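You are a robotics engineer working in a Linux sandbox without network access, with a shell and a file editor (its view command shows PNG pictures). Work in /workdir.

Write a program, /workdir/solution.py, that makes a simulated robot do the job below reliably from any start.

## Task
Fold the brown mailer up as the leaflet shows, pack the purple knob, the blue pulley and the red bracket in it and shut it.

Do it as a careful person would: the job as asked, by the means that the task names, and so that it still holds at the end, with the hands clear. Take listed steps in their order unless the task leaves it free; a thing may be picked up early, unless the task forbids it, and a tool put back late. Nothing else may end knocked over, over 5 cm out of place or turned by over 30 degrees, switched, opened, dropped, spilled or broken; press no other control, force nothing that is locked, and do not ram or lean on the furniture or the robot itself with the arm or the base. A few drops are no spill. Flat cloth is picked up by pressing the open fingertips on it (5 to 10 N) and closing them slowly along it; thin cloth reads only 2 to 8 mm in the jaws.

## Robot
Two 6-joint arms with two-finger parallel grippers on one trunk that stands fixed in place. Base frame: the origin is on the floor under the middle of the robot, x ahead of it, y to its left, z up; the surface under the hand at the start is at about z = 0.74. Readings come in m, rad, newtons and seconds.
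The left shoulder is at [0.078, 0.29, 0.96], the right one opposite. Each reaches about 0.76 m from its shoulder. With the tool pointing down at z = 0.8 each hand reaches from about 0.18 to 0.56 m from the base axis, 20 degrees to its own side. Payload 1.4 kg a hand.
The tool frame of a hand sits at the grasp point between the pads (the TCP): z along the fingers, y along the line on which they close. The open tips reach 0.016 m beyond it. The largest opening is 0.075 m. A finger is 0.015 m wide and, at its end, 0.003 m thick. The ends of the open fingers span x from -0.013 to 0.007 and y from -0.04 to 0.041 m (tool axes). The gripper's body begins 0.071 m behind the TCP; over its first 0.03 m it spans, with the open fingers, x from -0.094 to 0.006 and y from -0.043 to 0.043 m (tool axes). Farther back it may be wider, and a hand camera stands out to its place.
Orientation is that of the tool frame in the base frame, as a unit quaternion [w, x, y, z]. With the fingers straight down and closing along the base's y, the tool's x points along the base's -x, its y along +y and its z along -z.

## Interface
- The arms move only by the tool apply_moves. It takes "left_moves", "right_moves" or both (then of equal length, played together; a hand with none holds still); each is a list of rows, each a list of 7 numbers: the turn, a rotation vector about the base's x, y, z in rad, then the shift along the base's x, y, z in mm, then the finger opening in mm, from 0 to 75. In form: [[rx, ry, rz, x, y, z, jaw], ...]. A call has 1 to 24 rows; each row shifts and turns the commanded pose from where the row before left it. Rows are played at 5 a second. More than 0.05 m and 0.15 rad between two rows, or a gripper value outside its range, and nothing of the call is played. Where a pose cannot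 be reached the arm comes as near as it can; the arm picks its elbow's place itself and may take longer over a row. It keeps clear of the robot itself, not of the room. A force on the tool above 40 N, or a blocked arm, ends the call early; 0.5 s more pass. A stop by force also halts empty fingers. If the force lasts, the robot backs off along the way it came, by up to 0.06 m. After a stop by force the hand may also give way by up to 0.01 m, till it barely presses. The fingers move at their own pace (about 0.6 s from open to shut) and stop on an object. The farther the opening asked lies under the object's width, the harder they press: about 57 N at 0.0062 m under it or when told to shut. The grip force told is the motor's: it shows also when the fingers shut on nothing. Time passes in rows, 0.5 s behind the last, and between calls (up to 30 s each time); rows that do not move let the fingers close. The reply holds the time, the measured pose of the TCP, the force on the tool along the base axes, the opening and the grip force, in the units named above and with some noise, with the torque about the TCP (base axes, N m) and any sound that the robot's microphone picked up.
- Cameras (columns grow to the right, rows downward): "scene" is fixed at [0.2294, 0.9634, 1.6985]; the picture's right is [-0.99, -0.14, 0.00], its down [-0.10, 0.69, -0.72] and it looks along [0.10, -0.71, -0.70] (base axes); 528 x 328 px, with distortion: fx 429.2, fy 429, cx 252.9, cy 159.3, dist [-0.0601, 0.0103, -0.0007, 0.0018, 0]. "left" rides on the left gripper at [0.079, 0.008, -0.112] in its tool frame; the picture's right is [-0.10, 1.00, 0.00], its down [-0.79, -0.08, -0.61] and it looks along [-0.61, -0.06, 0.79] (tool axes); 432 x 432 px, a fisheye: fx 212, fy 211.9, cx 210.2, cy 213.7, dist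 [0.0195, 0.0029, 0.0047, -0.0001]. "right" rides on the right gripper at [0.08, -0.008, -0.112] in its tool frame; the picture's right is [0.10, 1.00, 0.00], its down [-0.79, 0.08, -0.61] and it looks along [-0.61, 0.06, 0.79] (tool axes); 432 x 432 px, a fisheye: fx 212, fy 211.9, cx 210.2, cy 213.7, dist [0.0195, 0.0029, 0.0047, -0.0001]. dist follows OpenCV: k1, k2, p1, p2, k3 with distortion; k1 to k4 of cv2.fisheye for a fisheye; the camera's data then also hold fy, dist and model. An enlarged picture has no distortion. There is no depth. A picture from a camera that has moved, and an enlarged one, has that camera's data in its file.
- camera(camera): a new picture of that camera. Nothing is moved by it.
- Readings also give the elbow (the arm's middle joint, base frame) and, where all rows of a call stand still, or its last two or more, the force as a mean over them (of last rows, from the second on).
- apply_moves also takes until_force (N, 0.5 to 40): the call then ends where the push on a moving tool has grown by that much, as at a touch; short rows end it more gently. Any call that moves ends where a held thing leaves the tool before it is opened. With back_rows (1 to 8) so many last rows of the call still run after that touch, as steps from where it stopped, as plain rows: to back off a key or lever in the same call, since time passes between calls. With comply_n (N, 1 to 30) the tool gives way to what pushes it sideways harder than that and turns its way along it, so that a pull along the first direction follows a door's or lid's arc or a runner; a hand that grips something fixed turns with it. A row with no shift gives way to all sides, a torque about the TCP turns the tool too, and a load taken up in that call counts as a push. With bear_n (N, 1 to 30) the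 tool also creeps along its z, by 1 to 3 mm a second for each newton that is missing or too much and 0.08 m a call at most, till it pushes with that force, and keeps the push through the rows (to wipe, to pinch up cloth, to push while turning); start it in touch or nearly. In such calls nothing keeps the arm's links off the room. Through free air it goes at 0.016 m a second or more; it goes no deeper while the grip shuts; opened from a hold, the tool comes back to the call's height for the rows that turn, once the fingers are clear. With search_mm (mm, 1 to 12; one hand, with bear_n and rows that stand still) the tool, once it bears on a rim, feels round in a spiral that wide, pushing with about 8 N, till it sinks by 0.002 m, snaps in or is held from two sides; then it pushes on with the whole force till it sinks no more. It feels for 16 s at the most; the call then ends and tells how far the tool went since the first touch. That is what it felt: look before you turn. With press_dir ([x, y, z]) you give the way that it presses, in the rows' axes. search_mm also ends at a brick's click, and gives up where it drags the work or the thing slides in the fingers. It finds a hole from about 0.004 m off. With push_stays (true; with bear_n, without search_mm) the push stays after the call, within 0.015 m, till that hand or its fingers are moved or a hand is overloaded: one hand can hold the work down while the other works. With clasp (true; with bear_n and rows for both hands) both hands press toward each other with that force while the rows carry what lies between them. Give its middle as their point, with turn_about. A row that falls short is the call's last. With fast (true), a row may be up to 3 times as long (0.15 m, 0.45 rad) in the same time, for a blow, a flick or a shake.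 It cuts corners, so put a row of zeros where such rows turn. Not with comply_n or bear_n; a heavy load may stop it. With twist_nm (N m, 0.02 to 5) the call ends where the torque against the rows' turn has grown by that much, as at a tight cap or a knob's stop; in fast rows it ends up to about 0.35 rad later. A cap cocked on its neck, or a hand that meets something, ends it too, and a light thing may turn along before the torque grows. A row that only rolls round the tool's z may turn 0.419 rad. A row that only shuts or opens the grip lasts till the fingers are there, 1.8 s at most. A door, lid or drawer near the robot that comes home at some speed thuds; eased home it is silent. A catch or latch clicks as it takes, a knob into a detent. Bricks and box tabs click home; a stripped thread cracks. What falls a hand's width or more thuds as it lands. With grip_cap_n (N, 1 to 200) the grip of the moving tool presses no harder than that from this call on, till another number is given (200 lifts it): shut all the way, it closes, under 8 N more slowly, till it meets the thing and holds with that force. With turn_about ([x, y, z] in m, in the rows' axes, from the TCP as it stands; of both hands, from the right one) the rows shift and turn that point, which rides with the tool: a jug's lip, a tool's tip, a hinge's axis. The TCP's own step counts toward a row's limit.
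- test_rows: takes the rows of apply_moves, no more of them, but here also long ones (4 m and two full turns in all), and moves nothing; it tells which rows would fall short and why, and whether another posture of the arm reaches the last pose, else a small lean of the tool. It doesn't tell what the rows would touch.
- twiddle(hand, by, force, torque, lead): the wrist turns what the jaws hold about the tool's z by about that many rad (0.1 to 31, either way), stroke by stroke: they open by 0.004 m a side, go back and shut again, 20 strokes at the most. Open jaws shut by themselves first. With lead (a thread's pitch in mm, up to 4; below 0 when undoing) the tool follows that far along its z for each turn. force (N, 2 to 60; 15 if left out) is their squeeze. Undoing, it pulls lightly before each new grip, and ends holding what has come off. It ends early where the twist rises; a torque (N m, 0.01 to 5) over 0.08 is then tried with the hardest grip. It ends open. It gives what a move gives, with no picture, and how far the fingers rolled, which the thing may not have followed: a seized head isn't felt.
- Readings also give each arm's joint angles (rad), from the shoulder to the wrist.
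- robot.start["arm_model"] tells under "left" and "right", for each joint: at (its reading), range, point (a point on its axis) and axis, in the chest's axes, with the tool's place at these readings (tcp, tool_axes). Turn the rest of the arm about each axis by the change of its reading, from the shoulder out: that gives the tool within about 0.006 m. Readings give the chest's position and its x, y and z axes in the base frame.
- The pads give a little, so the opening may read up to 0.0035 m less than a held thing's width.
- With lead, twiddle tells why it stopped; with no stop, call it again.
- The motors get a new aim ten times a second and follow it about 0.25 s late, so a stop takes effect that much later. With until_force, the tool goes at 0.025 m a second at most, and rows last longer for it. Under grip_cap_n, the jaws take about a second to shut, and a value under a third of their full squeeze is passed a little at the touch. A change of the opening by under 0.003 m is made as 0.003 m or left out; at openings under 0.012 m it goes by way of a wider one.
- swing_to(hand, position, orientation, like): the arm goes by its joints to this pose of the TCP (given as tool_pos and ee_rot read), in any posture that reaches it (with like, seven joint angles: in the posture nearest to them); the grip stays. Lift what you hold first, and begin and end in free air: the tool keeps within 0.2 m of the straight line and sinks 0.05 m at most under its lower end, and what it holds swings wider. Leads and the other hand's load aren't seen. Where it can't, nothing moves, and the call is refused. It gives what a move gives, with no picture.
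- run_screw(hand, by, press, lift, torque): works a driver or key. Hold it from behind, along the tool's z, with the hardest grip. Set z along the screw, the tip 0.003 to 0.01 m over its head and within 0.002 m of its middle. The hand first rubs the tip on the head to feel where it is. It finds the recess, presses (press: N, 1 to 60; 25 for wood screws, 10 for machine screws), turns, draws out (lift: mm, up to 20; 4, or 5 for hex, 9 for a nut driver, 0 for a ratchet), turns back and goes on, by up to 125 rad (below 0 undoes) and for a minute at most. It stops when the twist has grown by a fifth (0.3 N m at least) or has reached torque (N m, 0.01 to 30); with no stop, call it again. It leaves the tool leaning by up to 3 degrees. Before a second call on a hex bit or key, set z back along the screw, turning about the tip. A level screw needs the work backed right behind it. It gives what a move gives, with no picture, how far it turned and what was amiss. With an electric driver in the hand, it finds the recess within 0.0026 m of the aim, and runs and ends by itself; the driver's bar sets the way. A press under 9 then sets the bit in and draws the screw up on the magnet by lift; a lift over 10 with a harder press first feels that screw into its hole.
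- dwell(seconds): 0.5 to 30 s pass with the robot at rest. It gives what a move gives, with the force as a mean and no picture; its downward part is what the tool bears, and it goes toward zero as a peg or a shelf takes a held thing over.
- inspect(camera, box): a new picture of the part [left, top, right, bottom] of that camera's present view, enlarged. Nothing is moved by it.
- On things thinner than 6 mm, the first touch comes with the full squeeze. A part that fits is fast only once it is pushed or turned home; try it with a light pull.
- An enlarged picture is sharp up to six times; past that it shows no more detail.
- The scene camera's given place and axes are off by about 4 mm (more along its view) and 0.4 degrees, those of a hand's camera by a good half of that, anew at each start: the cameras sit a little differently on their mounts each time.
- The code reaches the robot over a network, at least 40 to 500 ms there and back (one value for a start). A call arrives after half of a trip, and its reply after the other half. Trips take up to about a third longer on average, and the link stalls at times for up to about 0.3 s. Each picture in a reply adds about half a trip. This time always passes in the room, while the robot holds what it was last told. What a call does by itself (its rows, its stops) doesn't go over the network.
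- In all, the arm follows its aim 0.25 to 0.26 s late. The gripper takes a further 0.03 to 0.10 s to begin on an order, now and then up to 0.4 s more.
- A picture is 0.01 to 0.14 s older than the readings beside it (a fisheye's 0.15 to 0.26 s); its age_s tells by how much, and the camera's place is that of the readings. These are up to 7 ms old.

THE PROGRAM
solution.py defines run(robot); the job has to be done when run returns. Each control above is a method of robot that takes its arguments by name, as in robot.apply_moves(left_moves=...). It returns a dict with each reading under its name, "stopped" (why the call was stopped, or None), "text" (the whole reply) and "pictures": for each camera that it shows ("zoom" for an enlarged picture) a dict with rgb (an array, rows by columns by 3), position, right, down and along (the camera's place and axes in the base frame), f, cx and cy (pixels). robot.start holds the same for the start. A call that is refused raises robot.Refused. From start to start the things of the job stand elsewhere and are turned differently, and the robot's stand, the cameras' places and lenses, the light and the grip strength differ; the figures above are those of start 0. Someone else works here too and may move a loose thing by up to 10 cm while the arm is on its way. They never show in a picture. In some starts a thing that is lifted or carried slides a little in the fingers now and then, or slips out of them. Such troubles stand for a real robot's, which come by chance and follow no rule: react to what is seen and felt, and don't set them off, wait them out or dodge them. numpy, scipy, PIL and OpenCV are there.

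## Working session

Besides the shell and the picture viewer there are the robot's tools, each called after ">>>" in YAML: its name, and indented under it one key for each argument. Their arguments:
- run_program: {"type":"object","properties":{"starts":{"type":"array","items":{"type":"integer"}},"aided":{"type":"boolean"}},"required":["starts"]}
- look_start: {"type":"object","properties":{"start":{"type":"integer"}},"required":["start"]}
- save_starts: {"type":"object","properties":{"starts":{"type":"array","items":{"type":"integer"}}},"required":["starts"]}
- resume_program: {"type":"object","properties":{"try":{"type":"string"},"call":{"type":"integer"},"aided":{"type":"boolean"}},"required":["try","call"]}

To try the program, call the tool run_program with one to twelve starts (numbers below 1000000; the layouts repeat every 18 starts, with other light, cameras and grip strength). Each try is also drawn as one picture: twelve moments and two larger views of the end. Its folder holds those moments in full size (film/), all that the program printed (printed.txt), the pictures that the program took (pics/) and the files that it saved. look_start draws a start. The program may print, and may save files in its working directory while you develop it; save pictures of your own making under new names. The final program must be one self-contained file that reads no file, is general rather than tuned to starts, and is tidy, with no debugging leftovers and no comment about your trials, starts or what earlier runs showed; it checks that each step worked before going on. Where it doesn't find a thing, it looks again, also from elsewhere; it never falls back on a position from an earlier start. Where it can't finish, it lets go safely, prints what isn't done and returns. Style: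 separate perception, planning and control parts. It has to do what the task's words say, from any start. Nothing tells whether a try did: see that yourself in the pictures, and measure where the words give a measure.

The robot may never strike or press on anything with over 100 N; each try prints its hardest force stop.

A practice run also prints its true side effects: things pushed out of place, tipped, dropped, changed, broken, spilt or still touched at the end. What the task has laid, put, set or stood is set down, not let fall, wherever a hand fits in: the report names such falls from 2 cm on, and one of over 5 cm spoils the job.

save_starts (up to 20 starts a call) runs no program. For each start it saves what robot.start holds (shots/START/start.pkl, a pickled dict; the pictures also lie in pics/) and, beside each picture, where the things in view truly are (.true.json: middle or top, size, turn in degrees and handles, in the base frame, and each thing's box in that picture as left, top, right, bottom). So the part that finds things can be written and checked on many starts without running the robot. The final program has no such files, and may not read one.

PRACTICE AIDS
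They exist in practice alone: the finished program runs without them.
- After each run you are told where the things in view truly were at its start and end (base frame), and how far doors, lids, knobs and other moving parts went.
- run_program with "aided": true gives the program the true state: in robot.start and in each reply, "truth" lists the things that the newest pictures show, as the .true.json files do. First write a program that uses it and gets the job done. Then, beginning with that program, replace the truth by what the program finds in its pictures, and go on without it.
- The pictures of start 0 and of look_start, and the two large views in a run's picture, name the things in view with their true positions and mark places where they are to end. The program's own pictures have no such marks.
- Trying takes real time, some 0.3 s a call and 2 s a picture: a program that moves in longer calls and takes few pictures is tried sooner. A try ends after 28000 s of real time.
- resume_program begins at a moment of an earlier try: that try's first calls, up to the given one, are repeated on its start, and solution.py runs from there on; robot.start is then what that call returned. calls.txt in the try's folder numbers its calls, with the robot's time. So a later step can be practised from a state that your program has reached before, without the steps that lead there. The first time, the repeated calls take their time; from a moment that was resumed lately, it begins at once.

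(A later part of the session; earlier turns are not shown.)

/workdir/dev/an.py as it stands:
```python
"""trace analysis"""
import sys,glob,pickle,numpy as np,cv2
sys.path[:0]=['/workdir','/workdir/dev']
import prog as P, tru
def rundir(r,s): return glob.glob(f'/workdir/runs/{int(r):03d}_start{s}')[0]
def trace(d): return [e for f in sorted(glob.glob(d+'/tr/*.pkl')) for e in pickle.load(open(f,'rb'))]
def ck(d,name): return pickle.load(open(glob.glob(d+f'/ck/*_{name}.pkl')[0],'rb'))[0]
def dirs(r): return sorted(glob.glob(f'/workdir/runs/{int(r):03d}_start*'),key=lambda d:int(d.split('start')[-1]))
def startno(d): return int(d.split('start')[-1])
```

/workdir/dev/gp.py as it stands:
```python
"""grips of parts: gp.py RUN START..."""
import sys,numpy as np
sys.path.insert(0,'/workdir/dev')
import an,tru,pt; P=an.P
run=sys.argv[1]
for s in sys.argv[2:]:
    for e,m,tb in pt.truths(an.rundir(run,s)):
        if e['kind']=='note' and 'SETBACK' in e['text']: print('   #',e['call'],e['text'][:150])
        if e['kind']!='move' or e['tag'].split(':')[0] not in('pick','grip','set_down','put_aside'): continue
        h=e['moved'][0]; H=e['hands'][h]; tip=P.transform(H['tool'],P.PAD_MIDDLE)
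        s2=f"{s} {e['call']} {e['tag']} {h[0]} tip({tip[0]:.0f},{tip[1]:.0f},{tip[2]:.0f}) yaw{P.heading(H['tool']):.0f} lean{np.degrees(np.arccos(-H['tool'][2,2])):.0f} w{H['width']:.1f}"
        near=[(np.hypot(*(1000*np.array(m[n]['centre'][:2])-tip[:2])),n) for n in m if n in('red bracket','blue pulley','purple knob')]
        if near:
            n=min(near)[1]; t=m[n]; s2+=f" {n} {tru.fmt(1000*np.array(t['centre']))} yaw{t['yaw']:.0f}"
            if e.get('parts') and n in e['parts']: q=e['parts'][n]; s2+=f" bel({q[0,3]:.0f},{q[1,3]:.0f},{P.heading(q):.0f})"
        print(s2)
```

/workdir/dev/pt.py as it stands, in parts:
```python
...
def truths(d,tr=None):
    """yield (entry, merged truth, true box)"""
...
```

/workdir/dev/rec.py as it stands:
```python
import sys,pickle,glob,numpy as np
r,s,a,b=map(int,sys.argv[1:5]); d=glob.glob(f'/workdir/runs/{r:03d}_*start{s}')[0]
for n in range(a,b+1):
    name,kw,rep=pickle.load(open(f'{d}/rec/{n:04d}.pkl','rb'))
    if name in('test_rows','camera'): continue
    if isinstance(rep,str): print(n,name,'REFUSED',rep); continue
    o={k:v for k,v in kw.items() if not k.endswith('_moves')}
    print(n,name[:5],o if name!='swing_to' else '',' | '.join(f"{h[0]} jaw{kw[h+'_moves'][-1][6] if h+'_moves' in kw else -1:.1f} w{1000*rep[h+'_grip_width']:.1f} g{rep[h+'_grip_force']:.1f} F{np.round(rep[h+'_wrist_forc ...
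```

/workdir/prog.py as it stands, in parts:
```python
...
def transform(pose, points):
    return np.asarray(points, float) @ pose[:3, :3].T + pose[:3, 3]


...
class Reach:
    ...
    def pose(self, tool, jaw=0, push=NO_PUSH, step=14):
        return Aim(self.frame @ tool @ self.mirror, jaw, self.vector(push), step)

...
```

```bash
cd /workdir && sed -n 1,398p src/7_steps.py
```

```text
# ======================================================================================
# The steps of the job
# ======================================================================================


class LongWalls:
    """One hand steers the lid by a wing; the other holds the floor, creases the back wall and takes the front wall."""

    LIFT = 120

    def __init__(self, bench, hand, place):
        self.bench, self.hand, self.helper, self.place = bench, hand, bench.other(hand), place
        self.grip = WingGrip(hand)

    def steer(self, back, wing=0, lid=0, twist=30, frame=None, **options):
        return self.grip.aim(self.bench.box.pose if frame is None else frame, back, wing, twist, lid, **options)

    def take_wing(self):
        self.grip = WingGrip(self.hand)
        if self.bench.box["back"] < 25:
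            self.pry_wing()
        else:
            self.pinch_raised_wing()
        self.bench.confirm_hold(self.hand, "wing", ONE_CARD)

    def pry_wing(self):
        """Pries the flat wing up by its edge, slips a finger under it and pinches it."""
        bench, hand, helper, grip = self.bench, self.hand, self.helper, self.grip
        before = bench.box.pose
        bench.move({hand: [bench.reach(hand).beside(grip.pry(before, 150, 100), (-45, 0, 0), 40)],
                    helper: [bench.reach(helper).beside(pressing_lid(helper, before)[0], (-15, 50, 80), 40)]}, wait=1)
        bench.look(bench.hands)
        frame = bench.box.pose
        if not near(frame, before, 25, 10):
            raise Setback("the mailer has been moved")

        def edge(*spot, **options):
            return grip.pry(frame, *spot, **options)

        holding = pressing_lid(helper, frame)
        bench.move({hand: [edge(145, 15), edge(145, 0, step=8), edge(145, 0, down(5))], helper: holding}, back=0)
        if bench.box[hand.own("wing")] < 9:
            seat = [edge(138, 0, (0, -3, -5)), edge(135, 0, (0, -6, -5)), edge(135, 0, (0, -9, -4)), edge(135, 0, (0, -9.5, -3))]
            arc = [edge(WING_V - 1 + 49 * cosd(angle), 49 * sind(angle), (0, -9.5, 0), 4) for angle in (4, 10, 20, 31, 42)]
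            aims = seat + arc + [edge(128, 33), edge(146, 30)]
            bench.move({hand: aims, helper: [holding[-1].but(push=holding[-1].push - 0.4 * aim.push * (1, 1, 0)) for aim in aims]},
                       **hand.own_folds(wing=17))
        pinch = grip.pinch(frame)
        bench.move({hand: [edge(148, 25), grip.fork(frame, 152, 25, step=30), grip.fork(frame, 144, 2), grip.fork(frame, 143, 2, down(2)),
                           grip.fork(frame, 130, 2, (0, -3, -1), 5), grip.fork(frame, 119, 7, (0, -2, 0), 5),
                           pinch.but(jaw=8, step=5), pinch]}, wait=3, **hand.own_folds(wing=35))

    def pinch_raised_wing(self):
        bench, hand, box = self.bench, self.hand, self.bench.box
        astride = self.grip.raising(Room(bench.mat), [box.pose], box["back"], box[hand.own("wing")], box["lid"])[0].but(jaw=44)
        off = astride.backed_off(55)
        bench.move({hand: [bench.reach(hand).beside(off, (-30, 20, 50)), off, astride, astride.but(jaw=10), astride.but(jaw=0)]}, wait=3)

    def bring_to_place(self):
        """Raises the lid clear of what stands behind it and slides the mailer to where both hands reach it well."""
        bench, hand, helper, room = self.bench, self.hand, self.helper, Room(self.bench.mat)
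        self.take_wing()
        start, on_floor = bench.box.pose, pressing_floor(helper, bench.box.pose)
        bench.move({helper: [helper.aim.eased(), bench.reach(helper).beside(helper.aim, (0, 0, 25))] + on_floor})
        top = highest_back(helper, start)
        rising = [self.grip.raising(room, [start], back)[0] for back in np.linspace(20, top, 6)
                  if back > min(bench.box["back"], top - 1)]
        carrying = self.grip.raising(room, [blend(start, self.place, share) for share in (0, 0.5, 1)], 55, 20)[0]
        bench.move({hand: rising}, back=top - 6, lid=6, **hand.own_folds(wing=10))
        bench.driver.dwell(8)
        bench.move({hand: self.grip.raising(room, [start], (top + 55) / 2) + [carrying]}, wait=2, back=50, lid=5, **hand.own_folds(wing=20))
        bench.move({helper: [on_floor[1], bench.reach(helper).beside(on_floor[1], (10, 50, 110))]})
        for _ in range(3):
            grip = inverse(bench.box.pose) @ hand.aim.pose
            way = [shift(z=3) @ blend(bench.box.pose, self.place, share) for share in (0.1, 0.5, 0.9)] + [self.place]
            bench.move({hand: [Aim(pose @ grip, step=12) for pose in way],
                        helper: [Reach(helper, self.place).pose(LOOKOUT, step=40)]}, wait=2, pose=self.place)
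            bench.look([helper], SLIGHTLY_RAISED)
            bench.expect(laid_flat(bench.box.pose))
            if near(bench.box.pose, self.place, 15, 5):
                self.grip.refit(bench.box.pose, 55, 20)
                return
        raise Setback("the mailer does not follow the hand")

    def crease_back(self):
        """Card springs back by almost half, so the wall is folded right over and pressed."""
        bench, hand, helper = self.bench, self.hand, self.helper
        reach = bench.reach(helper)
        turn = attitude(-30, -22, 25)
        on_floor = pressing(helper, bench.box.pose, -30, 0, turn, 17)
        bench.move({helper: [reach.tip((-50, 40, 100), turn)] + on_floor})
        bench.move({hand: [self.steer(75, 12, twist=25), self.steer(94, 4, push=down(3))]}, back=94, **hand.own_folds(wing=4))
        bench.move({hand: [self.steer(96, 4, push=down(6))],
                    helper: [on_floor[1], reach.tip((-42, 0, 22), turn), reach.tip((-70, 40, 60), turn),
                             reach.tip((-100, 190, 120), attitude(-40, -15, 30))]})
        turn = attitude(-55, 0, 22)
        bench.move({hand: [self.steer(back, 0, lid, push=down(6)) for back, lid in ((110, -2), (124, -4), (138, -6))],
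                    helper: [reach.tip((-40, 240, 120), turn), reach.tip((45, 220, 90), turn)]},
                   back=133, **hand.own_folds(wing=0))

        def on_wall(back, force, gap=0):
            spot = transform(panel_pose("back", {"back": back}), [BACK_U + 49, 30, -gap]) + [4 * sind(back), 0, 0]
            return reach.tip(spot, turn, push=force * np.array([-sind(back + 6), 0, cosd(back + 6)]), step=30 if gap else 8)

        bench.move({helper: [reach.tip((42, 130, 70), turn), on_wall(135, 0, 16), on_wall(136, 3)]})
        for back, force in ((141, 7), (145, 11), (149, 15), (153, 19)):
            bench.move({helper: [on_wall(back, force)], hand: [self.steer(back, -2, -6, push=(0.35 * force, 0, -4))]},
                       wait=6, back=back - 6)
        # Meanwhile the wing is bent back: if it stayed bent from the prying, it would catch the side flap.
        bench.move({hand: [self.steer(153, -22, -6).but(push=hand.aim.push)]})
        bench.driver.dwell(8)
        bench.move({hand: [self.steer(142, 0, -6, push=down(5))],
                    helper: [on_wall(146, 0), on_wall(140, 0, 25), reach.tip((36, 130, 70), turn), reach.tip((30, 230, 100), turn)]},
                   back=136, lid=-3, back_ear=-24, back_ear_r=-24)
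        bench.move({hand: [self.steer(125, 0, -4, push=down(4)), self.steer(105, 0, -3, push=down(2)), self.steer(90, 2, -1)],
                    helper: [reach.tip((-60, 250, 160), turn)]}, back=90)
        bench.look_out([helper])
        self.grip.refit(bench.box.pose, 90, 2)

    def fold_front(self):
        """The flat front wall can only be taken in the air; both hands fold it up as they set the mailer down."""
        bench, hand, helper = self.bench, self.hand, self.helper
        if not hand.hold:
            self.take_wing()
        start = bench.box.pose
        air = shift(-10, 15 * hand.side, self.LIFT) @ self.place @ make_pose(rot_z(18 * hand.side))
        bench.move({hand: [self.steer(78, 5, frame=shift(z=20) @ start), self.steer(69, 7, frame=shift(z=50) @ start),
                           self.steer(60, 8, frame=air, step=20)],
                    helper: [Reach(helper, air).pose(viewing((-170, 270, 150), (0, 0, 40)), 46, step=40)]},
                   wait=2, pose=shift(z=-12) @ air @ tilt(10), back=70)
        bench.look([helper], IN_THE_AIR)
        level = self.fork_front()
        grip = FrontGrip(helper)
        offset, steering, folding = inverse(air) @ level, [], []
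        for share in np.linspace(0, 1, 15)[1:]:
            frame = blend(air, shift(z=self.LIFT) @ self.place, ramp(share, 0.3, 0.9))
            frame = shift(z=-self.LIFT * ramp(share, 0.3, 1)) @ frame
            steering.append(self.steer(60 + 24 * share, 8 - 5 * share, frame=frame, step=40))
            frame = frame @ blend(offset, np.eye(4), min(1, 1.5 * share)) @ tilt(26 * (1 - share))
            folding.append(grip.aim(frame, np.interp(share, [0, 0.3, 0.8], [14, 50, 90]), step=40))
        bench.move({hand: steering, helper: folding}, pose=self.place, back=84, front=90)
        bench.move({hand: [self.steer(84, -10)], helper: [folding[-1].but(push=down(8))]}, wait=5, **hand.own_folds(wing=0))
        bench.release(hand)

    def fork_front(self):
        """Takes the front wall between the open jaws; returns the mailer's frame without its tilt."""
        bench, helper = self.bench, self.helper
        turn = square_attitude(-90, -50, 22)

        def frames():
            level = bench.box.pose @ tilt(-np.degrees(np.arcsin(-bench.box.pose[2, 0])))
            return level, transform(inverse(level) @ bench.box.panel("front"), [-120, FrontGrip.SPOT * helper.side, CARD / 2])

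        def fork(ahead, up, step=30):
            level, edge = frames()
            tip = [edge[0] + ahead, FrontGrip.SPOT, edge[2] + up]
            return Reach(helper, level).pose(make_pose(turn, tip - turn @ PAD_MIDDLE), 46, step=step)

        bench.move({helper: [fork(-45, 60), fork(-25, 25)]})
        bench.look([helper], IN_THE_AIR)
        level, seated = frames()[0], fork(28, 0, 10)
        pinch = FrontGrip(helper).aim(level @ tilt(26), 14)
        bench.move({helper: [fork(-16, 2), seated]})
        bench.move({helper: [seated.towards(pinch, 0.7).but(jaw=40), pinch.but(jaw=12), pinch]},
                   wait=3, pose=level @ tilt(26), back=84, front=14)
        bench.confirm_hold(helper, "front wall", ONE_CARD)
        return level


class SideWall:
    """One hand folds in the ears of its side, rolls the side flap over them and locks its tabs in the floor.

    A subclass says how the other hand holds the mailer meanwhile.
    """

    # An ear's angle, and the tool's attitude at that angle.
    EAR_ATTITUDES = {"front_ear": ((-15, 0, -2, 16), (55, 0, -17, 18), (152, 0, -22, 21)),
                     "back_ear": ((-65, 68, 12, 42), (-15, 68, -3, 42), (152, 68, -33, 41))}

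    def __init__(self, bench, hand):
        self.bench, self.hand, self.helper = bench, hand, bench.other(hand)
        self.clicks_before_rolling = None

    def fold(self):
        """Goes on from the state that the pictures show."""
        self.hold_mailer()
        if self.clicks_before_rolling is None:
            self.fold_ears()
            self.lift_flap()
        if self.angle("outer") < 80:
            self.square_walls()
            self.roll()
        else:
            self.bench.move({self.hand: [self.astride(100, 130, 44), self.astride(88, 72, 44)]})
        self.lock()

    def angle(self, crease):
        return self.bench.box[self.hand.own(crease)]

    def walls(self):
        return {crease: self.bench.box[crease] for crease in ("front", "back", "lid")}

    def fold_ear(self, ear, approach, retreat, farthest, seconds):
        """Folds an ear far over and holds it there, so that it springs back to a right angle."""
        bench, hand, reach = self.bench, self.hand, self.bench.reach(self.hand)
        keys = np.array(self.EAR_ATTITUDES[ear], float)
        spot = (np.sign(PANELS[ear].outline[0, 0]) * (BACK_U + 30), WALL_V + 42)

        def push(angle, force=1.5):
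            folds = {**self.walls(), ear: angle}
            tool = behind(ear, folds, spot, attitude(*(np.interp(angle, keys[:, 0], keys[:, k]) for k in (1, 2, 3))))
            return reach.pose(tool, push=force * panel_pose(ear, folds)[:3, 2])

        start = min(self.angle(ear), 0)
        first, last = push(start - 20, 0), push(100, 0)
        bench.move({hand: [reach.beside(first, offset) for offset in approach] + [first]})
        bench.move({hand: [push(angle) for angle in np.linspace(start, farthest, 10)]}, **hand.own_folds(**{ear: farthest}))
        bench.driver.dwell(seconds)
        bench.move({hand: [push(125, 0), last, reach.beside(last, retreat)]}, **hand.own_folds(**{ear: 90}))

    def fold_ears(self):
        bench = self.bench
        for _ in range(3):
            if self.angle("front_ear") < 70:
                self.fold_ear("front_ear", [(0, 30, 90), (0, 10, 55)], (0, 20, 45), 152, 2)
            if self.angle("back_ear") < 70:
                self.fold_ear("back_ear", [(-60, 45, 25), (0, 40, 5)], (-5, 50, 25), 160, 7)
                if "back" not in bench.settled:
                    bench.expect(back=bench.box["back"] - 12)
            bench.look_out([self.hand])
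            if min(self.angle("front_ear"), self.angle("back_ear")) >= 70:
                return
        raise Setback(f"the {self.hand.name} ears do not stay in")

    def low(self, v, z, step=30):
        return self.bench.reach(self.hand).tip((-32, v, z), attitude(0, -10, np.interp(v, [205, 240], [46, 34])), step=step)

    def curl(self, outer, top=0, inner=0, lean=None, jaw=0, gap=None, force=0, step=12):
        lean = np.interp(outer, [30, 60, 90], [50, 45, 30]) if lean is None else lean
        tool, jaw = curl_pose(outer, top, inner, lean, jaw, gap)
        normal = panel_pose("inner", {"outer": outer, "top": top, "inner": inner})[:3, 2]
        return self.bench.reach(self.hand).pose(tool, jaw, force * normal, step)

    def astride(self, v, z, jaw, push=NO_PUSH, step=30):
        return self.bench.reach(self.hand).tip((-22, v, z), attitude(0, -24), jaw, push=push, step=step)

    def lift_flap(self):
        """The helper lifts the flap's edge off the table and lowers it onto a finger, which bends it up for good."""
        bench, hand, helper = self.bench, self.hand, self.helper
        if self.angle("outer") > 10:
            return
        before, (lifting, lifted, resting) = bench.box, self.lifting()
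        under, curls = self.low(205, 5, 10), [self.curl(outer) for outer in (16, 21, 26, 30)]
        bench.move({hand: [self.low(215, 100), self.low(245, 45), self.low(238, 5)], helper: lifting}, pose=lifted.pose, **lifted.folds)
        bench.move({hand: [under]})
        bench.move({hand: curls, helper: lifting[-2::-1] + [resting]}, pose=before.pose, **{**before.folds, hand.own("outer"): 28})
        bench.move({hand: [self.curl(36, force=1), self.curl(46, force=1)]}, wait=3, **hand.own_folds(outer=46))
        bench.move({hand: [self.curl(30), self.curl(12), self.low(245, 10), self.low(250, 70)]}, **hand.own_folds(outer=18))
        bench.look_out([hand])
        if self.angle("outer") < 8:
            raise Setback(f"the {hand.name} flap stays flat")

    def raise_straight_flap(self):
        bench, hand = self.bench, self.hand
        bench.move({hand: [self.low(230, 130), self.low(245, 30), self.low(235, 5), self.low(205, 5, 10), self.curl(25)]})
        bench.move({hand: [self.curl(outer, force=1) for outer in (40, 52, 64, 77, 90)]}, **hand.own_folds(outer=90))
        self.clicks_before_rolling = bench.driver.clicks
        bench.move({hand: [self.curl(90, 20, lean=28, force=2.5), self.curl(90, 45, lean=25, jaw=25, force=3),
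                           self.curl(90, 68, lean=23, jaw=50, gap=20, force=3), self.curl(90, 90, lean=20, jaw=60, gap=10, force=3)]},
                   **hand.own_folds(top=90))

    def raise_curled_flap(self):
        """A flap that has been rolled before stays curled; the outer finger pushes it upright from the side."""
        reach = self.bench.reach(self.hand)
        upright = reach.tip((-22, 100, 34), attitude(0, -24, 35), 74, 1, (0, -3, 0), 8)
        self.bench.move({self.hand: [reach.beside(upright, (-10, 130, 60)), reach.beside(upright, (0, 110, 0)),
                                     reach.beside(upright, (0, 40, 0), 14), upright]}, wait=2, **self.hand.own_folds(outer=90))

    def roll(self):
        """Turns the inner wall down, and waits for the crease of the wall's top to lose some of its spring."""
        bench, hand, curled = self.bench, self.hand, self.clicks_before_rolling is not None
        if curled:
            self.raise_curled_flap()
        else:
            self.raise_straight_flap()
        inward = bench.reach(hand).vector((0, -3 if curled else 0, 0))
        aims = [self.curl(90, 90, inner, lean, jaw, gap, force, 5) for inner, lean, jaw, gap, force
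                in ((15, 15, 60, 3, 3), (32, 9, 50, 0, 3), (47, 3, 40, 0, 2), (62, 0, 30, 0, 1))]
        bench.move({hand: [aim.but(push=aim.push + inward) for aim in aims]}, **hand.own_folds(top=90, inner=60))
        bench.driver.dwell(9)

    def seat_tabs(self):
        """A hard pinch brings the tabs over their slots; as it eases they slide down into them."""
        bench, hand = self.bench, self.hand
        bench.move({hand: [self.astride(82.7, 22, 34), self.astride(82.7, 3, 34, step=6), self.astride(82.7, 3, 34, down(6))]}, wait=1)
        bench.move({hand: [self.astride(82.7, 5, 34), self.astride(87.7, 6, 20), self.astride(WALL_V, 7, 0)]}, wait=3,
                   **hand.own_folds(top=75, inner=105, front_ear=90, back_ear=90))
        pinched = hand.width
        for grip in (3.5, 2):
            bench.move({hand: [self.astride(WALL_V, 3, 0, down(6))]}, wait=4, grip=grip)
        bench.move({hand: [self.astride(WALL_V, 5, 30)]}, wait=1, grip=bench.driver.grip)
        bench.move({hand: [self.astride(WALL_V, 73, 30)]})
        if not DOUBLE_WALL[0] < pinched < DOUBLE_WALL[1]:
            raise Setback(f"the {hand.name} inner wall did not go down: the jaws closed to {pinched:.1f} mm")

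    def press_top(self, u):
        reach, turn = self.bench.reach(self.hand), attitude(-65, -18, 8)
        above = reach.tip((u - 5, 93, 82), turn)
        self.bench.move({self.hand: [above, reach.tip((u, 93, 62), turn, step=6), reach.tip((u, 93, 61), turn, push=down(19))]}, wait=5)
        self.bench.move({self.hand: [reach.tip((u, 93, 62), turn), above]})

    def lock(self):
        """Seats the tabs and presses on the wall's top, till both have clicked into their slots."""
        bench, hand = self.bench, self.hand
        for u in (-5, -5, -30, 12, -5):
            self.seat_tabs()
            self.press_top(u)
            if bench.driver.clicks >= self.clicks_before_rolling + 2:
                bench.settle(**hand.own_folds(outer=90, top=81, inner=98, front_ear=90, back_ear=90))
                return
            bench.move({hand: [self.astride(88, 72, 44)]})
        raise Setback(f"the tabs of the {hand.name} wall did not click")


class FirstSideWall(SideWall):
    """The helper holds the front wall upright; the back wall has to stand by itself."""

    def __init__(self, bench, hand):
        super().__init__(bench, hand)
        self.grip = FrontGrip(self.helper)

    def hold_mailer(self):
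        bench, helper = self.bench, self.helper
        bench.look_out([self.hand])
        if not helper.hold:
            take_front_wall(bench, helper, FrontGrip.SPOT)
        bench.expect(front=self.grip.refit(bench.box.pose))
        front = 88 if self.angle("outer") < 10 else 90
        bench.move({helper: [self.grip.aim(bench.box.pose, front), self.grip.aim(bench.box.pose, front, down(12))]}, front=front)

    def lifting(self):
        """The helper's aims that lift the flap's edge, the mailer at their end and the aim that holds it down again."""
        pose = self.bench.box.pose
        self.grip.refit(pose)
        return ([self.grip.aim(shift(z=z) @ pose, 88, step=20) for z in (0, 18, 35, 50)], Box(pose @ tilt(24), {"front": 64}),
                self.grip.aim(pose, 90, down(12)))

    def lean_of_back(self):
        """Pictures tell the lid's place better than the shares that its two creases have in it."""
        return self.bench.box["back"] + 0.6 * self.bench.box["lid"]

    def nudge_back(self, angle):
        bench, hand, reach = self.bench, self.hand, self.bench.reach(self.hand)

        def push(back, lid=0, force=0):
            return reach.pose(behind("lid", {"back": back, "lid": lid}, (195, 76), attitude(0, 0, 50)), push=(-force, 0, 0))

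        first, last = push(self.lean_of_back() - 9), push(77)
        bench.move({hand: [reach.tip((10, 210, 120), attitude(0, 0, 50)), reach.beside(first, (0, 90, 0)), first]})
        bench.move({hand: [push(angle - 6, 0, 1), push(angle, 3, 1.5)]}, wait=4, back=angle, lid=0)
        bench.move({hand: [push(angle - 3), last, reach.beside(last, (0, 95, 0))]})

    def square_walls(self):
        """The flap clears the wing only while the back wall leans back a little, and the ear only while it leans no more."""
        angle = 85
        for _ in range(4):
            self.nudge_back(angle)
            self.bench.look_out([self.hand])
            if self.lean_of_back() > 84.5:
                return
            angle += min(86.5 - self.lean_of_back(), 4)
        raise Setback("the back wall does not stay up")


class SecondSideWall(SideWall):
    """The helper holds the finished wall of the other side."""

    def __init__(self, bench, hand, place):
        super().__init__(bench, hand)
        self.place = place

    def hold_mailer(self):
        slide_by_wall(self.bench, self.helper, self.place)

    def lifting(self):
        pose, holding = self.bench.box.pose, self.helper.aim
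        hinge = transform(pose, (0, 98.3 * self.helper.side, CARD / 2))
        rolls = [turn_about(hinge, self.hand.side * pose[:3, 0], angle) for angle in (0, 3, 6, 9)]
        return [holding.eased().but(pose=roll @ holding.pose) for roll in rolls], Box(rolls[-1] @ pose), holding

    def square_walls(self):
        """The finished side holds them square."""


def take_front_wall(bench, hand, v):
    grip, pose, front = FrontGrip(hand, v), bench.box.pose, bench.box["front"]
    astride = grip.aim(pose, front, jaw=40)
    off = astride.backed_off(60, 30)
```

```bash
cd /workdir && python3 dev/pt.py 68 41 157 179 B,L,wR,beR,F | cut -c1-230; python3 dev/rec.py 68 41 170 177; ls runs/068_start41/film | tr '\n' ' '; cat > dev/ears.py <<'E'
import sys,glob,numpy as np
sys.path.insert(0,'/workdir/dev')
import pt,an,tru; P=an.P
for run in sys.argv[1:]:
  for d in sorted(glob.glob(f'/workdir/runs/{int(run):03d}_*')):
    prev=None; out=[]
    for e,m,tb in pt.truths(d):
        if e['kind']!='move' or tb is None: continue
        if e['tag'].startswith('fold_ear:') and prev is not None:
            h=e['hands'][e['moved'][0]]; r='' if e['moved'][0]=='left' else '_r'; bel=P.Box(*e['box'])
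            if bel['back_ear'+r]==160:
                er=bel.pose[:3,:3].T@(P.transform(h['tool'],[0,0,16])-P.transform(h['aim'],[0,0,16])); er[1]*=-1 if r else 1
                pb=P.Box(*prev[0]['box'])
                out.append(f"{e['moved'][0][0]} be {prev[1]['back_ear'+r]:.0f}/{pb['back_ear'+r]:.0f}->{tb['back_ear'+r]:.0f} B{prev[1]['back']:.0f}/{pb['back']:.0f}->{tb['back']:.0f} L/{pb['lid']:.0f} e{tru.fmt(er)}")
        prev=(e,tb)
    print(d[-7:],' | '.join(out))
E
python3 dev/ears.py 67 68
```

```text
157 218s fold_front:1704 T(403,-39,-1) d[8,-9,0,0,0,-1] F87 B85 L-1/-8 wR-4/0 be-13/-26 beR-13/-20 |L e4,-2,6 r2 w2.6 |R e-3,0,-2 r6 w29.9
   # 157 STEP folding the front wall True
157 218s folding the front wall T(403,-39,-1) d[8,-9,0,0,0,-1] F87 B85 L-1/-8 wR-4/0 beR-13/-20
159 221s hold_mailer:1895 T(404,-39,-1) d[9,-9,0,0,0,-1] F87 B85 L-0/-8 wR-4/0 beR-13/-20 |L e4,-2,6 r2 w2.6 |R e-1,0,1 r0 w29.9
160 221s LOOK hold_mailer:1895 T(404,-39,-1) d[6,-11,0,0,0,0] F87 B85/90 L-0/-8 wR-4 be-13/-26 beR-13/-17 fit 162 0.82
162 223s hold_mailer:1900 T(404,-40,-1) d[7,-12,0,0,0,0] F87 B85/90 L-0/-8 wR-4 beR-13/-17 |L e0,-1,0 r0 w2.6
164 228s fold_ear:1777 T(404,-40,-1) d[7,-12,0,0,0,0] F87 B85/90 L-0/-8 wR-4 beR-13/-17 |L e0,-1,0 r0 w2.6 |R e-5,-1,-2 r1 w0.0
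166 232s fold_ear:1778 T(405,-39,-1) d[8,-11,0,0,0,1] F87 B85/90 L-0/-8 wR-4 feR171/152 beR-13/-17 |L e0,-1,0 r0 w2.6 |R e-6,-1,-1 r1 w0.0
169 236s fold_ear:1780 T(405,-39,-1) d[8,-11,0,0,0,0] F87 B85/90 L-1/-8 wR-4 feR98/90 beR-13/-17 |L e0,-1,0 r0 w2.6 |R e0,1,3 r1 w0.0
171 241s fold_ear:1777 T(405,-39,-1) d[8,-11,0,0,0,0] F87 B85/90 L-1/-8 wR-4 beR-13/-17 |L e0,-1,0 r0 w2.6 |R e-2,1,2 r0 w0.0
173 246s fold_ear:1778 T(399,-14,3) d[1,14,0,0,0,4] F89 B92 L-0/-8 wR-4 beR56/160 |L e-9,19,0 r5 w2.6 |R e23,-16,5 r6 w0.0
176 256s fold_ear:1780 T(394,-18,-0) d[-4,10,0,0,0,1] F90 B88 L0/-8 wR-4 beR31/90 |L e-10,19,0 r5 w2.6 |R e1,0,0 r0 w0.0
178 261s fold_ears:1791 T(394,-18,-0) d[-4,10,0,0,0,1] F89 B88/78 L-0/-8 wR-4 beR31/90 |L e-10,19,0 r5 w2.6 |R e-1,1,3 r1 w0.0
179 261s LOOK fold_ears:1791 T(394,-18,-0) d[6,-8,0,0,0,-1] F89 B88/94 L-0/-9 wR-4 feR97/90 be-13/-25 beR31/90 fit 141 0.82
171 apply {} l jaw0.0 w2.6 g58.9 F[ 0 -1 10] | r jaw0.0 w0.0 g44.2 F[0 0 0]  
173 apply {} l jaw0.0 w2.6 g59.0 F[-1  2 15] | r jaw0.0 w0.0 g44.5 F[ 1 -4  1]  
174 dwell {'seconds': 7} l jaw-1.0 w2.6 g59.1 F[-1  3 13] | r jaw-1.0 w0.0 g44.0 F[ 0 -5  2]  
176 apply {} l jaw0.0 w2.6 g59.4 F[-1  4 16] | r jaw0.0 w0.0 g44.2 F[-1  1 -2]  
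00_0s.png 01_16s.png 02_40s.png 03_80s.png 04_109s.png 05_146s.png 06_185s.png 07_234s.png 08_303s.png 09_420s.png 10_522s.png 11_620s.png start18 l be -14/-16->153 B84/85->71 L/-4 e5,0,3
start21 r be -13/-11->156 B85/86->72 L/-2 e8,0,3 | l be -9/-10->162 B88/89->88 L/-1 e4,0,0
start22 r be -16/-18->155 B83/86->73 L/-5 e8,1,3
start23 r be -12/-11->154 B85/85->71 L/-2 e5,-1,3
start24 r be -20/-19->155 B84/84->76 L/-1 e5,0,4 | l be -15/-16->163 B90/91->90 L/-0 e5,0,3
start25 l be -13/-12->145 B85/86->74 L/-1 e5,1,3 | r be -9/-7->167 B88/88->88 L/1 e5,0,2
start26 r be -14/-17->135 B84/85->71 L/-4 e7,0,3 | l be -10/-9->166 B88/87->88 L/2 e4,0,3
start29 l be -13/-16->148 B83/85->72 L/-2 e5,-1,4 | r be -9/-7->163 B88/87->88 L/1 e5,0,2
start30 l be -19/-18->154 B84/85->75 L/-1 e4,0,3 | r be -14/-13->160 B90/91->90 L/-1 e3,-1,4
start33 r be -17/-17->145 B85/87->73 L/-3 e5,2,6 | l be -12/-12->163 B89/88->89 L/1 e5,-1,2
start34 
start35 l be -15/-18->149 B85/87->72 L/-4 e6,2,5 | r be -11/-11->164 B88/89->88 L/-2 e4,1,3
start36 l be -18/-20->159 B85/89->79 L/-1 e4,0,2 | r be -14/-13->165 B89/89->90 L/1 e5,-1,4
start38 
start40 r be -12/-11->152 B85/85->70 L/-1 e6,-1,5 | l be -8/-8->162 B88/89->88 L/-0 e4,0,1
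start41 r be -13/-17->56 B85/90->92 L/-8 e23,16,5
start42 r be -14/-15->152 B83/84->72 L/-1 e7,0,3 | l be -10/-10->162 B88/89->88 L/-1 e4,1,2
start43 l be -15/-15->148 B86/87->74 L/-1 e5,0,4 | r be -11/-10->164 B88/89->88 L/-2 e5,0,1
start47 l be -22/-21->154 B86/85->77 L/0 e6,0,3 | r be -17/-16->168 B91/89->91 L/2 e5,0,0
start48 l be -23/-22->155 B86/87->77 L/-2 e6,-1,3 | r be -17/-15->166 B91/89->91 L/2 e5,0,1
start49 l be -12/-16->157 B86/86->72 L/1 e6,-1,3 | r be -9/-8->167 B88/89->88 L/-2 e6,0,3
start51 
start52 l be -18/-19->153 B85/87->74 L/-2 e5,-1,3 | r be -14/-11->164 B89/89->90 L/0 e5,1,4
start53 l be -19/-20->151 B86/87->75 L/-1 e5,1,4 | r be -14/-13->167 B90/89->90 L/1 e3,-2,2
```

```bash
cd /workdir && python3 dev/pt.py 68 49 395 470 L,T,w,wR | cut -c1-200 | tail -32; python3 dev/gp.py 68 49 | cut -c1-200 | tail -8
```

```text
401 633s bend_wing:2182 T(376,-24,-3) d[1,24,0,0,0,1] L2/6 T79/85 w1 wR91/94 |L e-2,4,-3 r1 w2.0 |R e-1,-1,-4 r0 w60.4
405 640s bend_in:2189 T(376,-24,-3) d[1,24,0,0,0,1] L2/6 T79/85 w1 wR91/94 |L e-2,4,-3 r1 w2.0 |R e-1,1,-1 r0 w60.4
406 640s LOOK bend_in:2189 T(376,-24,-3) d[1,21,0,0,0,0] L2 T79/86 w1 wR91/83 fit 273 0.98
408 644s bend_in:2192 T(376,-24,-3) d[1,21,0,0,0,0] L2 T79/86 w1 wR91/83 |L e-2,4,-3 r1 w2.0 |R e-2,0,-3 r0 w60.4
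409 644s LOOK bend_in:2192 T(376,-24,-3) d[1,18,0,0,0,0] L2 T79/86 w1 wR91 fit 237 0.97
411 648s bend_in:2193 T(376,-24,-3) d[1,18,0,0,0,0] L2 T79/86 w1 wR91 |L e-2,4,-3 r1 w2.0 |R e-3,0,-2 r0 w60.4
413 651s bend_flaps:2213 T(376,-24,-3) d[1,18,0,0,0,0] L1 T79/86 w1 wR91 |L e0,3,1 r0 w50.0
417 659s bend_flaps:2214 T(376,-24,-3) d[1,18,0,0,0,0] L1 T79/86 w1 wR91 |L e-2,3,0 r0 w50.0 |R e-3,0,-3 r0 w60.4
419 659s LOOK bend_flaps:2214 T(376,-24,-3) d[1,20,0,0,0,1] L1 T79 w1 wR91 fit 517 0.92
421 664s take_front_wall:1960 T(376,-24,-3) d[1,20,0,0,0,1] L1 T79 w1 wR91 |R e-4,-1,-4 r1 w39.6
423 666s take_front_wall:1961 T(373,-24,-4) d[-3,20,0,0,0,0] L1 T79 w1 wR91 |R e-2,-2,-6 r1 w2.0
427 674s bend_wing:2177 T(373,-24,-4) d[-3,20,0,0,0,0] L1/4 T79 w1 wR91 |L e-3,1,0 r0 w59.2 |R e-2,-2,-6 r1 w2.0
429 678s bend_wing:2178 T(374,-25,-4) d[-2,19,0,0,0,-1] L2 T79 w157 wR91 |L e2,8,0 r1 w17.0 |R e-1,-3,-6 r1 w2.2
432 687s bend_wing:2182 T(374,-25,-4) d[-2,19,0,0,0,-1] L-1/4 T79 w93 wR91 |L e1,3,1 r0 w59.6 |R e-1,-3,-6 r1 w2.2
436 694s bend_in:2189 T(374,-25,-4) d[-2,19,0,0,0,-1] L-0/4 T79 w93 wR91 |L e-2,3,1 r0 w59.6 |R e-1,-3,-6 r1 w2.2
437 694s LOOK bend_in:2189 T(374,-25,-4) d[0,19,0,0,0,1] L-0 T79 w93/106 wR91 fit 210 0.93
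439 699s bend_in:2192 T(374,-25,-5) d[0,19,0,0,0,1] L-1 T79 w93/106 wR91 |L e-2,2,1 r0 w59.6 |R e-1,-3,-6 r1 w2.2
440 699s LOOK bend_in:2192 T(374,-25,-5) d[-1,18,0,0,0,0] L-1 T79 w93/105 wR91 fit 117 0.93
442 702s bend_in:2193 T(374,-25,-4) d[-1,18,0,0,0,0] L-0 T79 w93/105 wR91 |L e-2,3,1 r0 w59.6 |R e-1,-3,-6 r1 w2.0
444 705s bend_flaps:2213 T(374,-25,-4) d[-1,18,0,0,0,0] L-1 T79 w93/105 wR91 |R e0,1,-2 r0 w50.0
446 708s bend_flaps:2214 T(374,-25,-4) d[-1,18,0,0,0,0] L-1 T79 w93/105 wR91 |L e-3,2,1 r0 w59.6 |R e-3,1,-5 r1 w50.0
448 708s LOOK bend_flaps:2214 T(374,-25,-4) d[0,21,0,0,0,0] L-1 T79 w93/104 wR91 fit 520 0.93
450 712s shut:2233 T(374,-25,-4) d[0,21,0,0,0,0] L-1 T79 w93/104 wR91 |L e-1,2,2 r0 w0.0 |R e0,-1,-2 r0 w32.2
452 714s shut:2235 T(374,-25,-4) d[0,21,0,0,0,0] L6/0 T148/140 w93/104 wR91 |R e-2,-1,-11 r1 w24.8
454 719s shut:2238 T(375,-21,-6) d[1,24,0,0,0,-2] L73 T142 w93/104 wR91 |R e3,5,2 r2 w31.8
456 721s shut:2243 T(369,-23,-6) d[-5,22,0,0,0,-2] L76/72 T100 w93/104 wR91 |R e8,1,-4 r2 w62.0
458 723s shut:2244 T(368,-23,-7) d[-6,22,0,0,0,-2] L91 T90 w93/104 wR91 |R e8,0,-3 r3 w61.8
461 737s shut:2246 T(368,-23,-6) d[-7,22,0,0,0,-2] L81/91 T97/92 w93/104 wR91 |R e1,-1,-2 r1 w62.0
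463 739s shut:2247 T(368,-23,-6) d[-6,22,0,0,0,-2] L81/91 T97/92 w93/104 wR91 |L e1,3,1 r0 w0.0 |R e0,-1,-3 r0 w62.0
465 739s LOOK shut:2247 T(368,-23,-6) d[0,20,0,0,0,0] L81 T97/89 w93/104 wR91 fit 519 0.94
   # 465 STEP shutting the lid True
465 739s shutting the lid T(368,-23,-6) d[0,20,0,0,0,0] L81 T97/89 w93/104 wR91
49 336 set_down:2064 r tip(357,-87,757) yaw-2 lean29 w40.6 blue pulley 356,-68,761 yaw59 bel(572,-294,14)
49 338 set_down:2068 r tip(358,-89,846) yaw-2 lean29 w49.6 blue pulley 357,-70,753 yaw59 bel(572,-294,14)
49 346 pick:2032 r tip(308,-353,807) yaw-53 lean14 w63.6 red bracket 297,-320,750 yaw38 bel(297,-338,37)
49 349 grip:2050 r tip(304,-355,743) yaw-54 lean14 w63.2 red bracket 297,-320,750 yaw38 bel(297,-340,36)
49 351 grip:2051 r tip(308,-356,742) yaw-54 lean14 w43.8 red bracket 296,-320,750 yaw37 bel(297,-340,36)
49 353 grip:2055 r tip(308,-355,742) yaw-54 lean14 w43.2 red bracket 296,-320,750 yaw37 bel(297,-340,36)
49 364 set_down:2064 r tip(377,4,758) yaw1 lean30 w43.2 purple knob 383,-19,754 yaw-106 bel(377,-47,8)
49 366 set_down:2068 r tip(374,-0,845) yaw0 lean28 w52.2 purple knob 382,-25,753 yaw-96 bel(377,-47,8)
```

View /workdir/runs/068_start49/film.png

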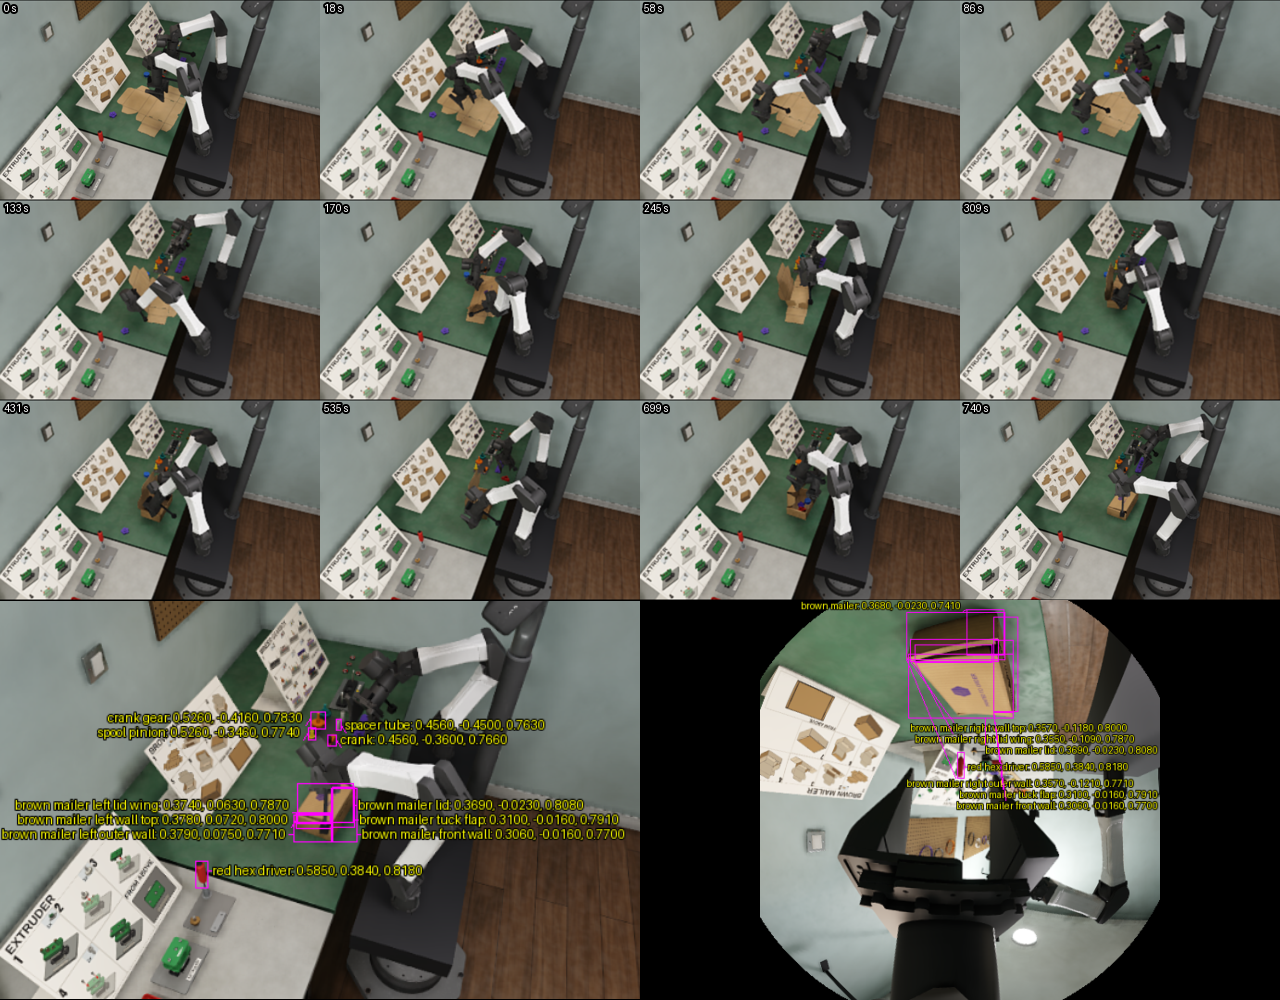

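```bash
cd /workdir; cat > dev/lids.py <<'E'
import sys,glob,numpy as np
sys.path.insert(0,'/workdir/dev')
import pt,an,tru; P=an.P
for run in sys.argv[1:]:
  for d in sorted(glob.glob(f'/workdir/runs/{int(run):03d}_*')):
    out=[]; before=None; lids=[]; stage=0
    for e,m,tb in pt.truths(d):
        if e['kind']=='step' and 'front wall' in e['tag']: stage=1
        if e['kind']=='step' and 'first side' in e['tag']: stage=2
        if e['kind'] not in('move','look') or tb is None: continue
        if stage==1 and e['kind']=='look': lids.append(round(tb['lid']))
        if e['tag'].startswith('shut'):
            if not out: out.append(f"T{before['tuck']:.0f} w{before['wing']:.0f} {before['wing_r']:.0f} |")
            out.append(f"{tb['lid']:.0f},{tb['tuck']:.0f}"+(f" seen {P.Box(*e['box'])['lid']:.1f}" if e['kind']=='look' else ''))
        before=tb
    if out: print(d[-7:],' '.join(out),'| lid in 1st side',min(lids),max(lids))
E
python3 dev/lids.py 65 66 67 68
```

```text
start10 T75 w84 87 | -1,75 -1,75 seen -1.3 -1,75 9,138 81,126 76,100 91,89 91,89 91,89 91,89 seen 87.2 | lid in 1st side 0 2
_start9 T76 w83 78 | -1,76 -1,76 seen -1.8 -1,76 11,151 46,148 28,118 43,134 22,117 22,87 22,87 seen 22.5 22,87 22,87 seen 22.2 22,87 52,110 81,80 81,78 87,49 61,61 54,61 54,61 seen 56.0 | lid in 1st side 0 1
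start13 T74 w94 93 | 0,74 10,142 82,127 78,99 91,89 91,89 91,89 91,89 seen 85.6 | lid in 1st side -1 2
start14 T76 w93 84 | 0,76 10,141 79,132 78,100 91,89 91,89 90,89 91,89 seen 88.0 | lid in 1st side 0 1
start21 T76 w92 94 | -0,76 8,143 79,132 79,98 91,89 91,89 90,89 90,89 seen 86.9 | lid in 1st side 0 0
start25 T74 w94 90 | 0,74 9,138 78,129 76,100 91,89 91,88 91,88 91,88 seen 86.0 | lid in 1st side -1 2
start26 T74 w91 95 | 1,74 12,140 81,128 78,99 91,89 91,89 91,89 91,89 seen 86.3 | lid in 1st side 0 2
start33 T72 w92 91 | 0,72 9,134 81,117 76,100 91,89 91,89 91,89 91,89 seen 87.7 | lid in 1st side 0 2
start35 T73 w95 89 | -0,73 8,136 82,120 78,99 91,89 91,88 91,88 91,88 seen 86.3 | lid in 1st side -1 0
start36 T75 w89 90 | -0,75 8,140 76,133 75,101 91,89 91,89 91,89 91,89 seen 88.7 | lid in 1st side 1 1
start40 T75 w92 95 | -0,75 7,143 75,138 76,100 91,89 91,89 91,89 91,89 seen 88.7 | lid in 1st side 0 2
start42 T74 w90 91 | 2,74 10,138 73,132 75,101 91,89 91,89 91,89 91,89 seen 88.5 | lid in 1st side 1 1
start43 T76 w95 89 | 0,76 7,140 76,135 74,101 91,89 91,89 91,89 91,89 seen 88.6 | lid in 1st side 0 0
start47 T76 w95 92 | -0,76 7,142 76,136 75,101 91,89 91,89 91,89 91,89 seen 88.8 | lid in 1st side 0 0
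start48 T72 w96 88 | -1,72 8,139 76,135 75,101 91,89 91,89 91,89 91,89 seen 88.9 | lid in 1st side 0 0
start49 T79 w93 91 | -1,79 6,148 73,142 76,100 91,90 81,97 81,97 81,97 seen 83.1 | lid in 1st side 0 0
start52 T72 w94 87 | 0,72 8,135 77,126 75,101 91,89 91,89 91,89 91,89 seen 88.7 | lid in 1st side 0 0
start53 T74 w96 93 | -0,74 8,139 82,127 78,99 91,89 91,89 91,89 91,89 seen 87.9 | lid in 1st side 0 0
```

```bash
cd /workdir && cat > /tmp/r.py <<'E'
import sys,glob,numpy as np
sys.path.insert(0,'/workdir/dev')
import pt,an,tru; P=an.P
for d in sorted(glob.glob('/workdir/runs/06[78]_*')):
    out=[]
    for e in an.trace(d):
        if e['kind']=='move' and e['tag'].startswith('roll:'):
            h=e['hands'][e['moved'][0]]; er=P.transform(h['tool'],[0,0,16])-P.transform(h['aim'],[0,0,16]); out.append('roll '+tru.fmt(er))
        if e['kind']=='move' and e['tag'].startswith('fold_ear:') and P.Box(*e['box'])['front_ear'+('' if e['moved'][0]=='left' else '_r')]==152:
            h=e['hands'][e['moved'][0]]; er=P.transform(h['tool'],[0,0,16])-P.transform(h['aim'],[0,0,16]); out.append(f'fe {np.linalg.norm(er):.0f}')
        if e['kind']=='look' and e['tag'].startswith('lift_flap'):
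            b=P.Box(*e['box']); r='' if e['eyes'][0]=='left' else '_r'; out.append(f"ears {b['front_ear'+r]:.0f},{b['back_ear'+r]:.0f}")
        if e['kind']=='note' and 'SETBACK' in e['text']: out.append('SB')
    print(d[-2:],' | '.join(out))
E
python3 /tmp/r.py
```

```text
18 fe 5 | ears 78,90 | roll -1,2,1 | SB | roll 0,-4,3 | SB | roll -1,-2,3 | SB
21 fe 7 | ears 90,90 | roll -1,-1,3 | fe 4 | ears 78,90 | roll 0,0,1
22 fe 7 | ears 90,90 | roll 2,0,3 | SB | SB | roll 2,2,4 | SB
23 fe 8 | ears 90,90 | roll 1,0,0 | SB | SB | roll 1,3,3 | SB
24 SB | fe 4 | ears 90,90 | roll 0,-2,5 | fe 4 | ears 90,90 | roll 1,1,3 | SB | SB | SB
25 fe 5 | ears 91,90 | roll -2,0,4 | fe 4 | ears 91,90 | roll 1,-1,4
26 fe 6 | ears 78,102 | roll 1,-1,3 | fe 4 | ears 90,90 | roll -2,2,4
29 SB | SB | fe 5 | ears 90,90 | roll 0,2,5 | fe 6 | ears 90,90 | roll 0,0,3 | SB | SB | SB
30 SB | fe 6 | ears 90,90 | roll 1,1,4 | fe 5 | ears 90,90 | roll -1,1,3 | SB | SB | SB
33 fe 5 | ears 90,90 | roll 0,0,6 | fe 7 | ears 90,89 | roll -1,2,3
34 SB | SB | SB
35 fe 6 | ears 90,90 | roll 1,2,7 | fe 5 | ears 90,102 | roll 1,-2,4
36 fe 6 | ears 78,90 | roll 0,4,1 | fe 6 | ears 114,90 | roll 1,-1,5
38 SB | SB | SB | SB
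40 fe 7 | ears 90,102 | roll 0,-2,2 | fe 7 | ears 90,90 | roll 1,1,4
41 fe 6 | ears 90,29 | roll 0,7,34 | SB | roll 13,-27,8 | SB | roll 14,-16,19 | SB | roll 15,-13,20 | SB
42 fe 3 | ears 102,90 | roll 0,-1,5 | fe 7 | ears 90,90 | roll 1,-1,3
43 fe 5 | ears 102,90 | roll -1,2,6 | fe 7 | ears 90,90 | roll 2,-2,4
47 fe 4 | ears 90,90 | roll 0,3,5 | fe 6 | ears 90,90 | roll 3,-2,2
48 fe 4 | ears 90,90 | roll 0,2,6 | fe 6 | ears 102,78 | roll 2,-1,4
49 fe 3 | ears 102,90 | roll -1,2,7 | fe 6 | ears 90,90 | roll 1,2,3
51 SB | SB | SB | SB
52 fe 7 | ears 90,90 | roll 0,3,3 | fe 5 | ears 78,90 | roll 1,-3,6
53 fe 5 | ears 102,90 | roll 0,2,3 | fe 7 | ears 90,90 | roll -1,0,4
```

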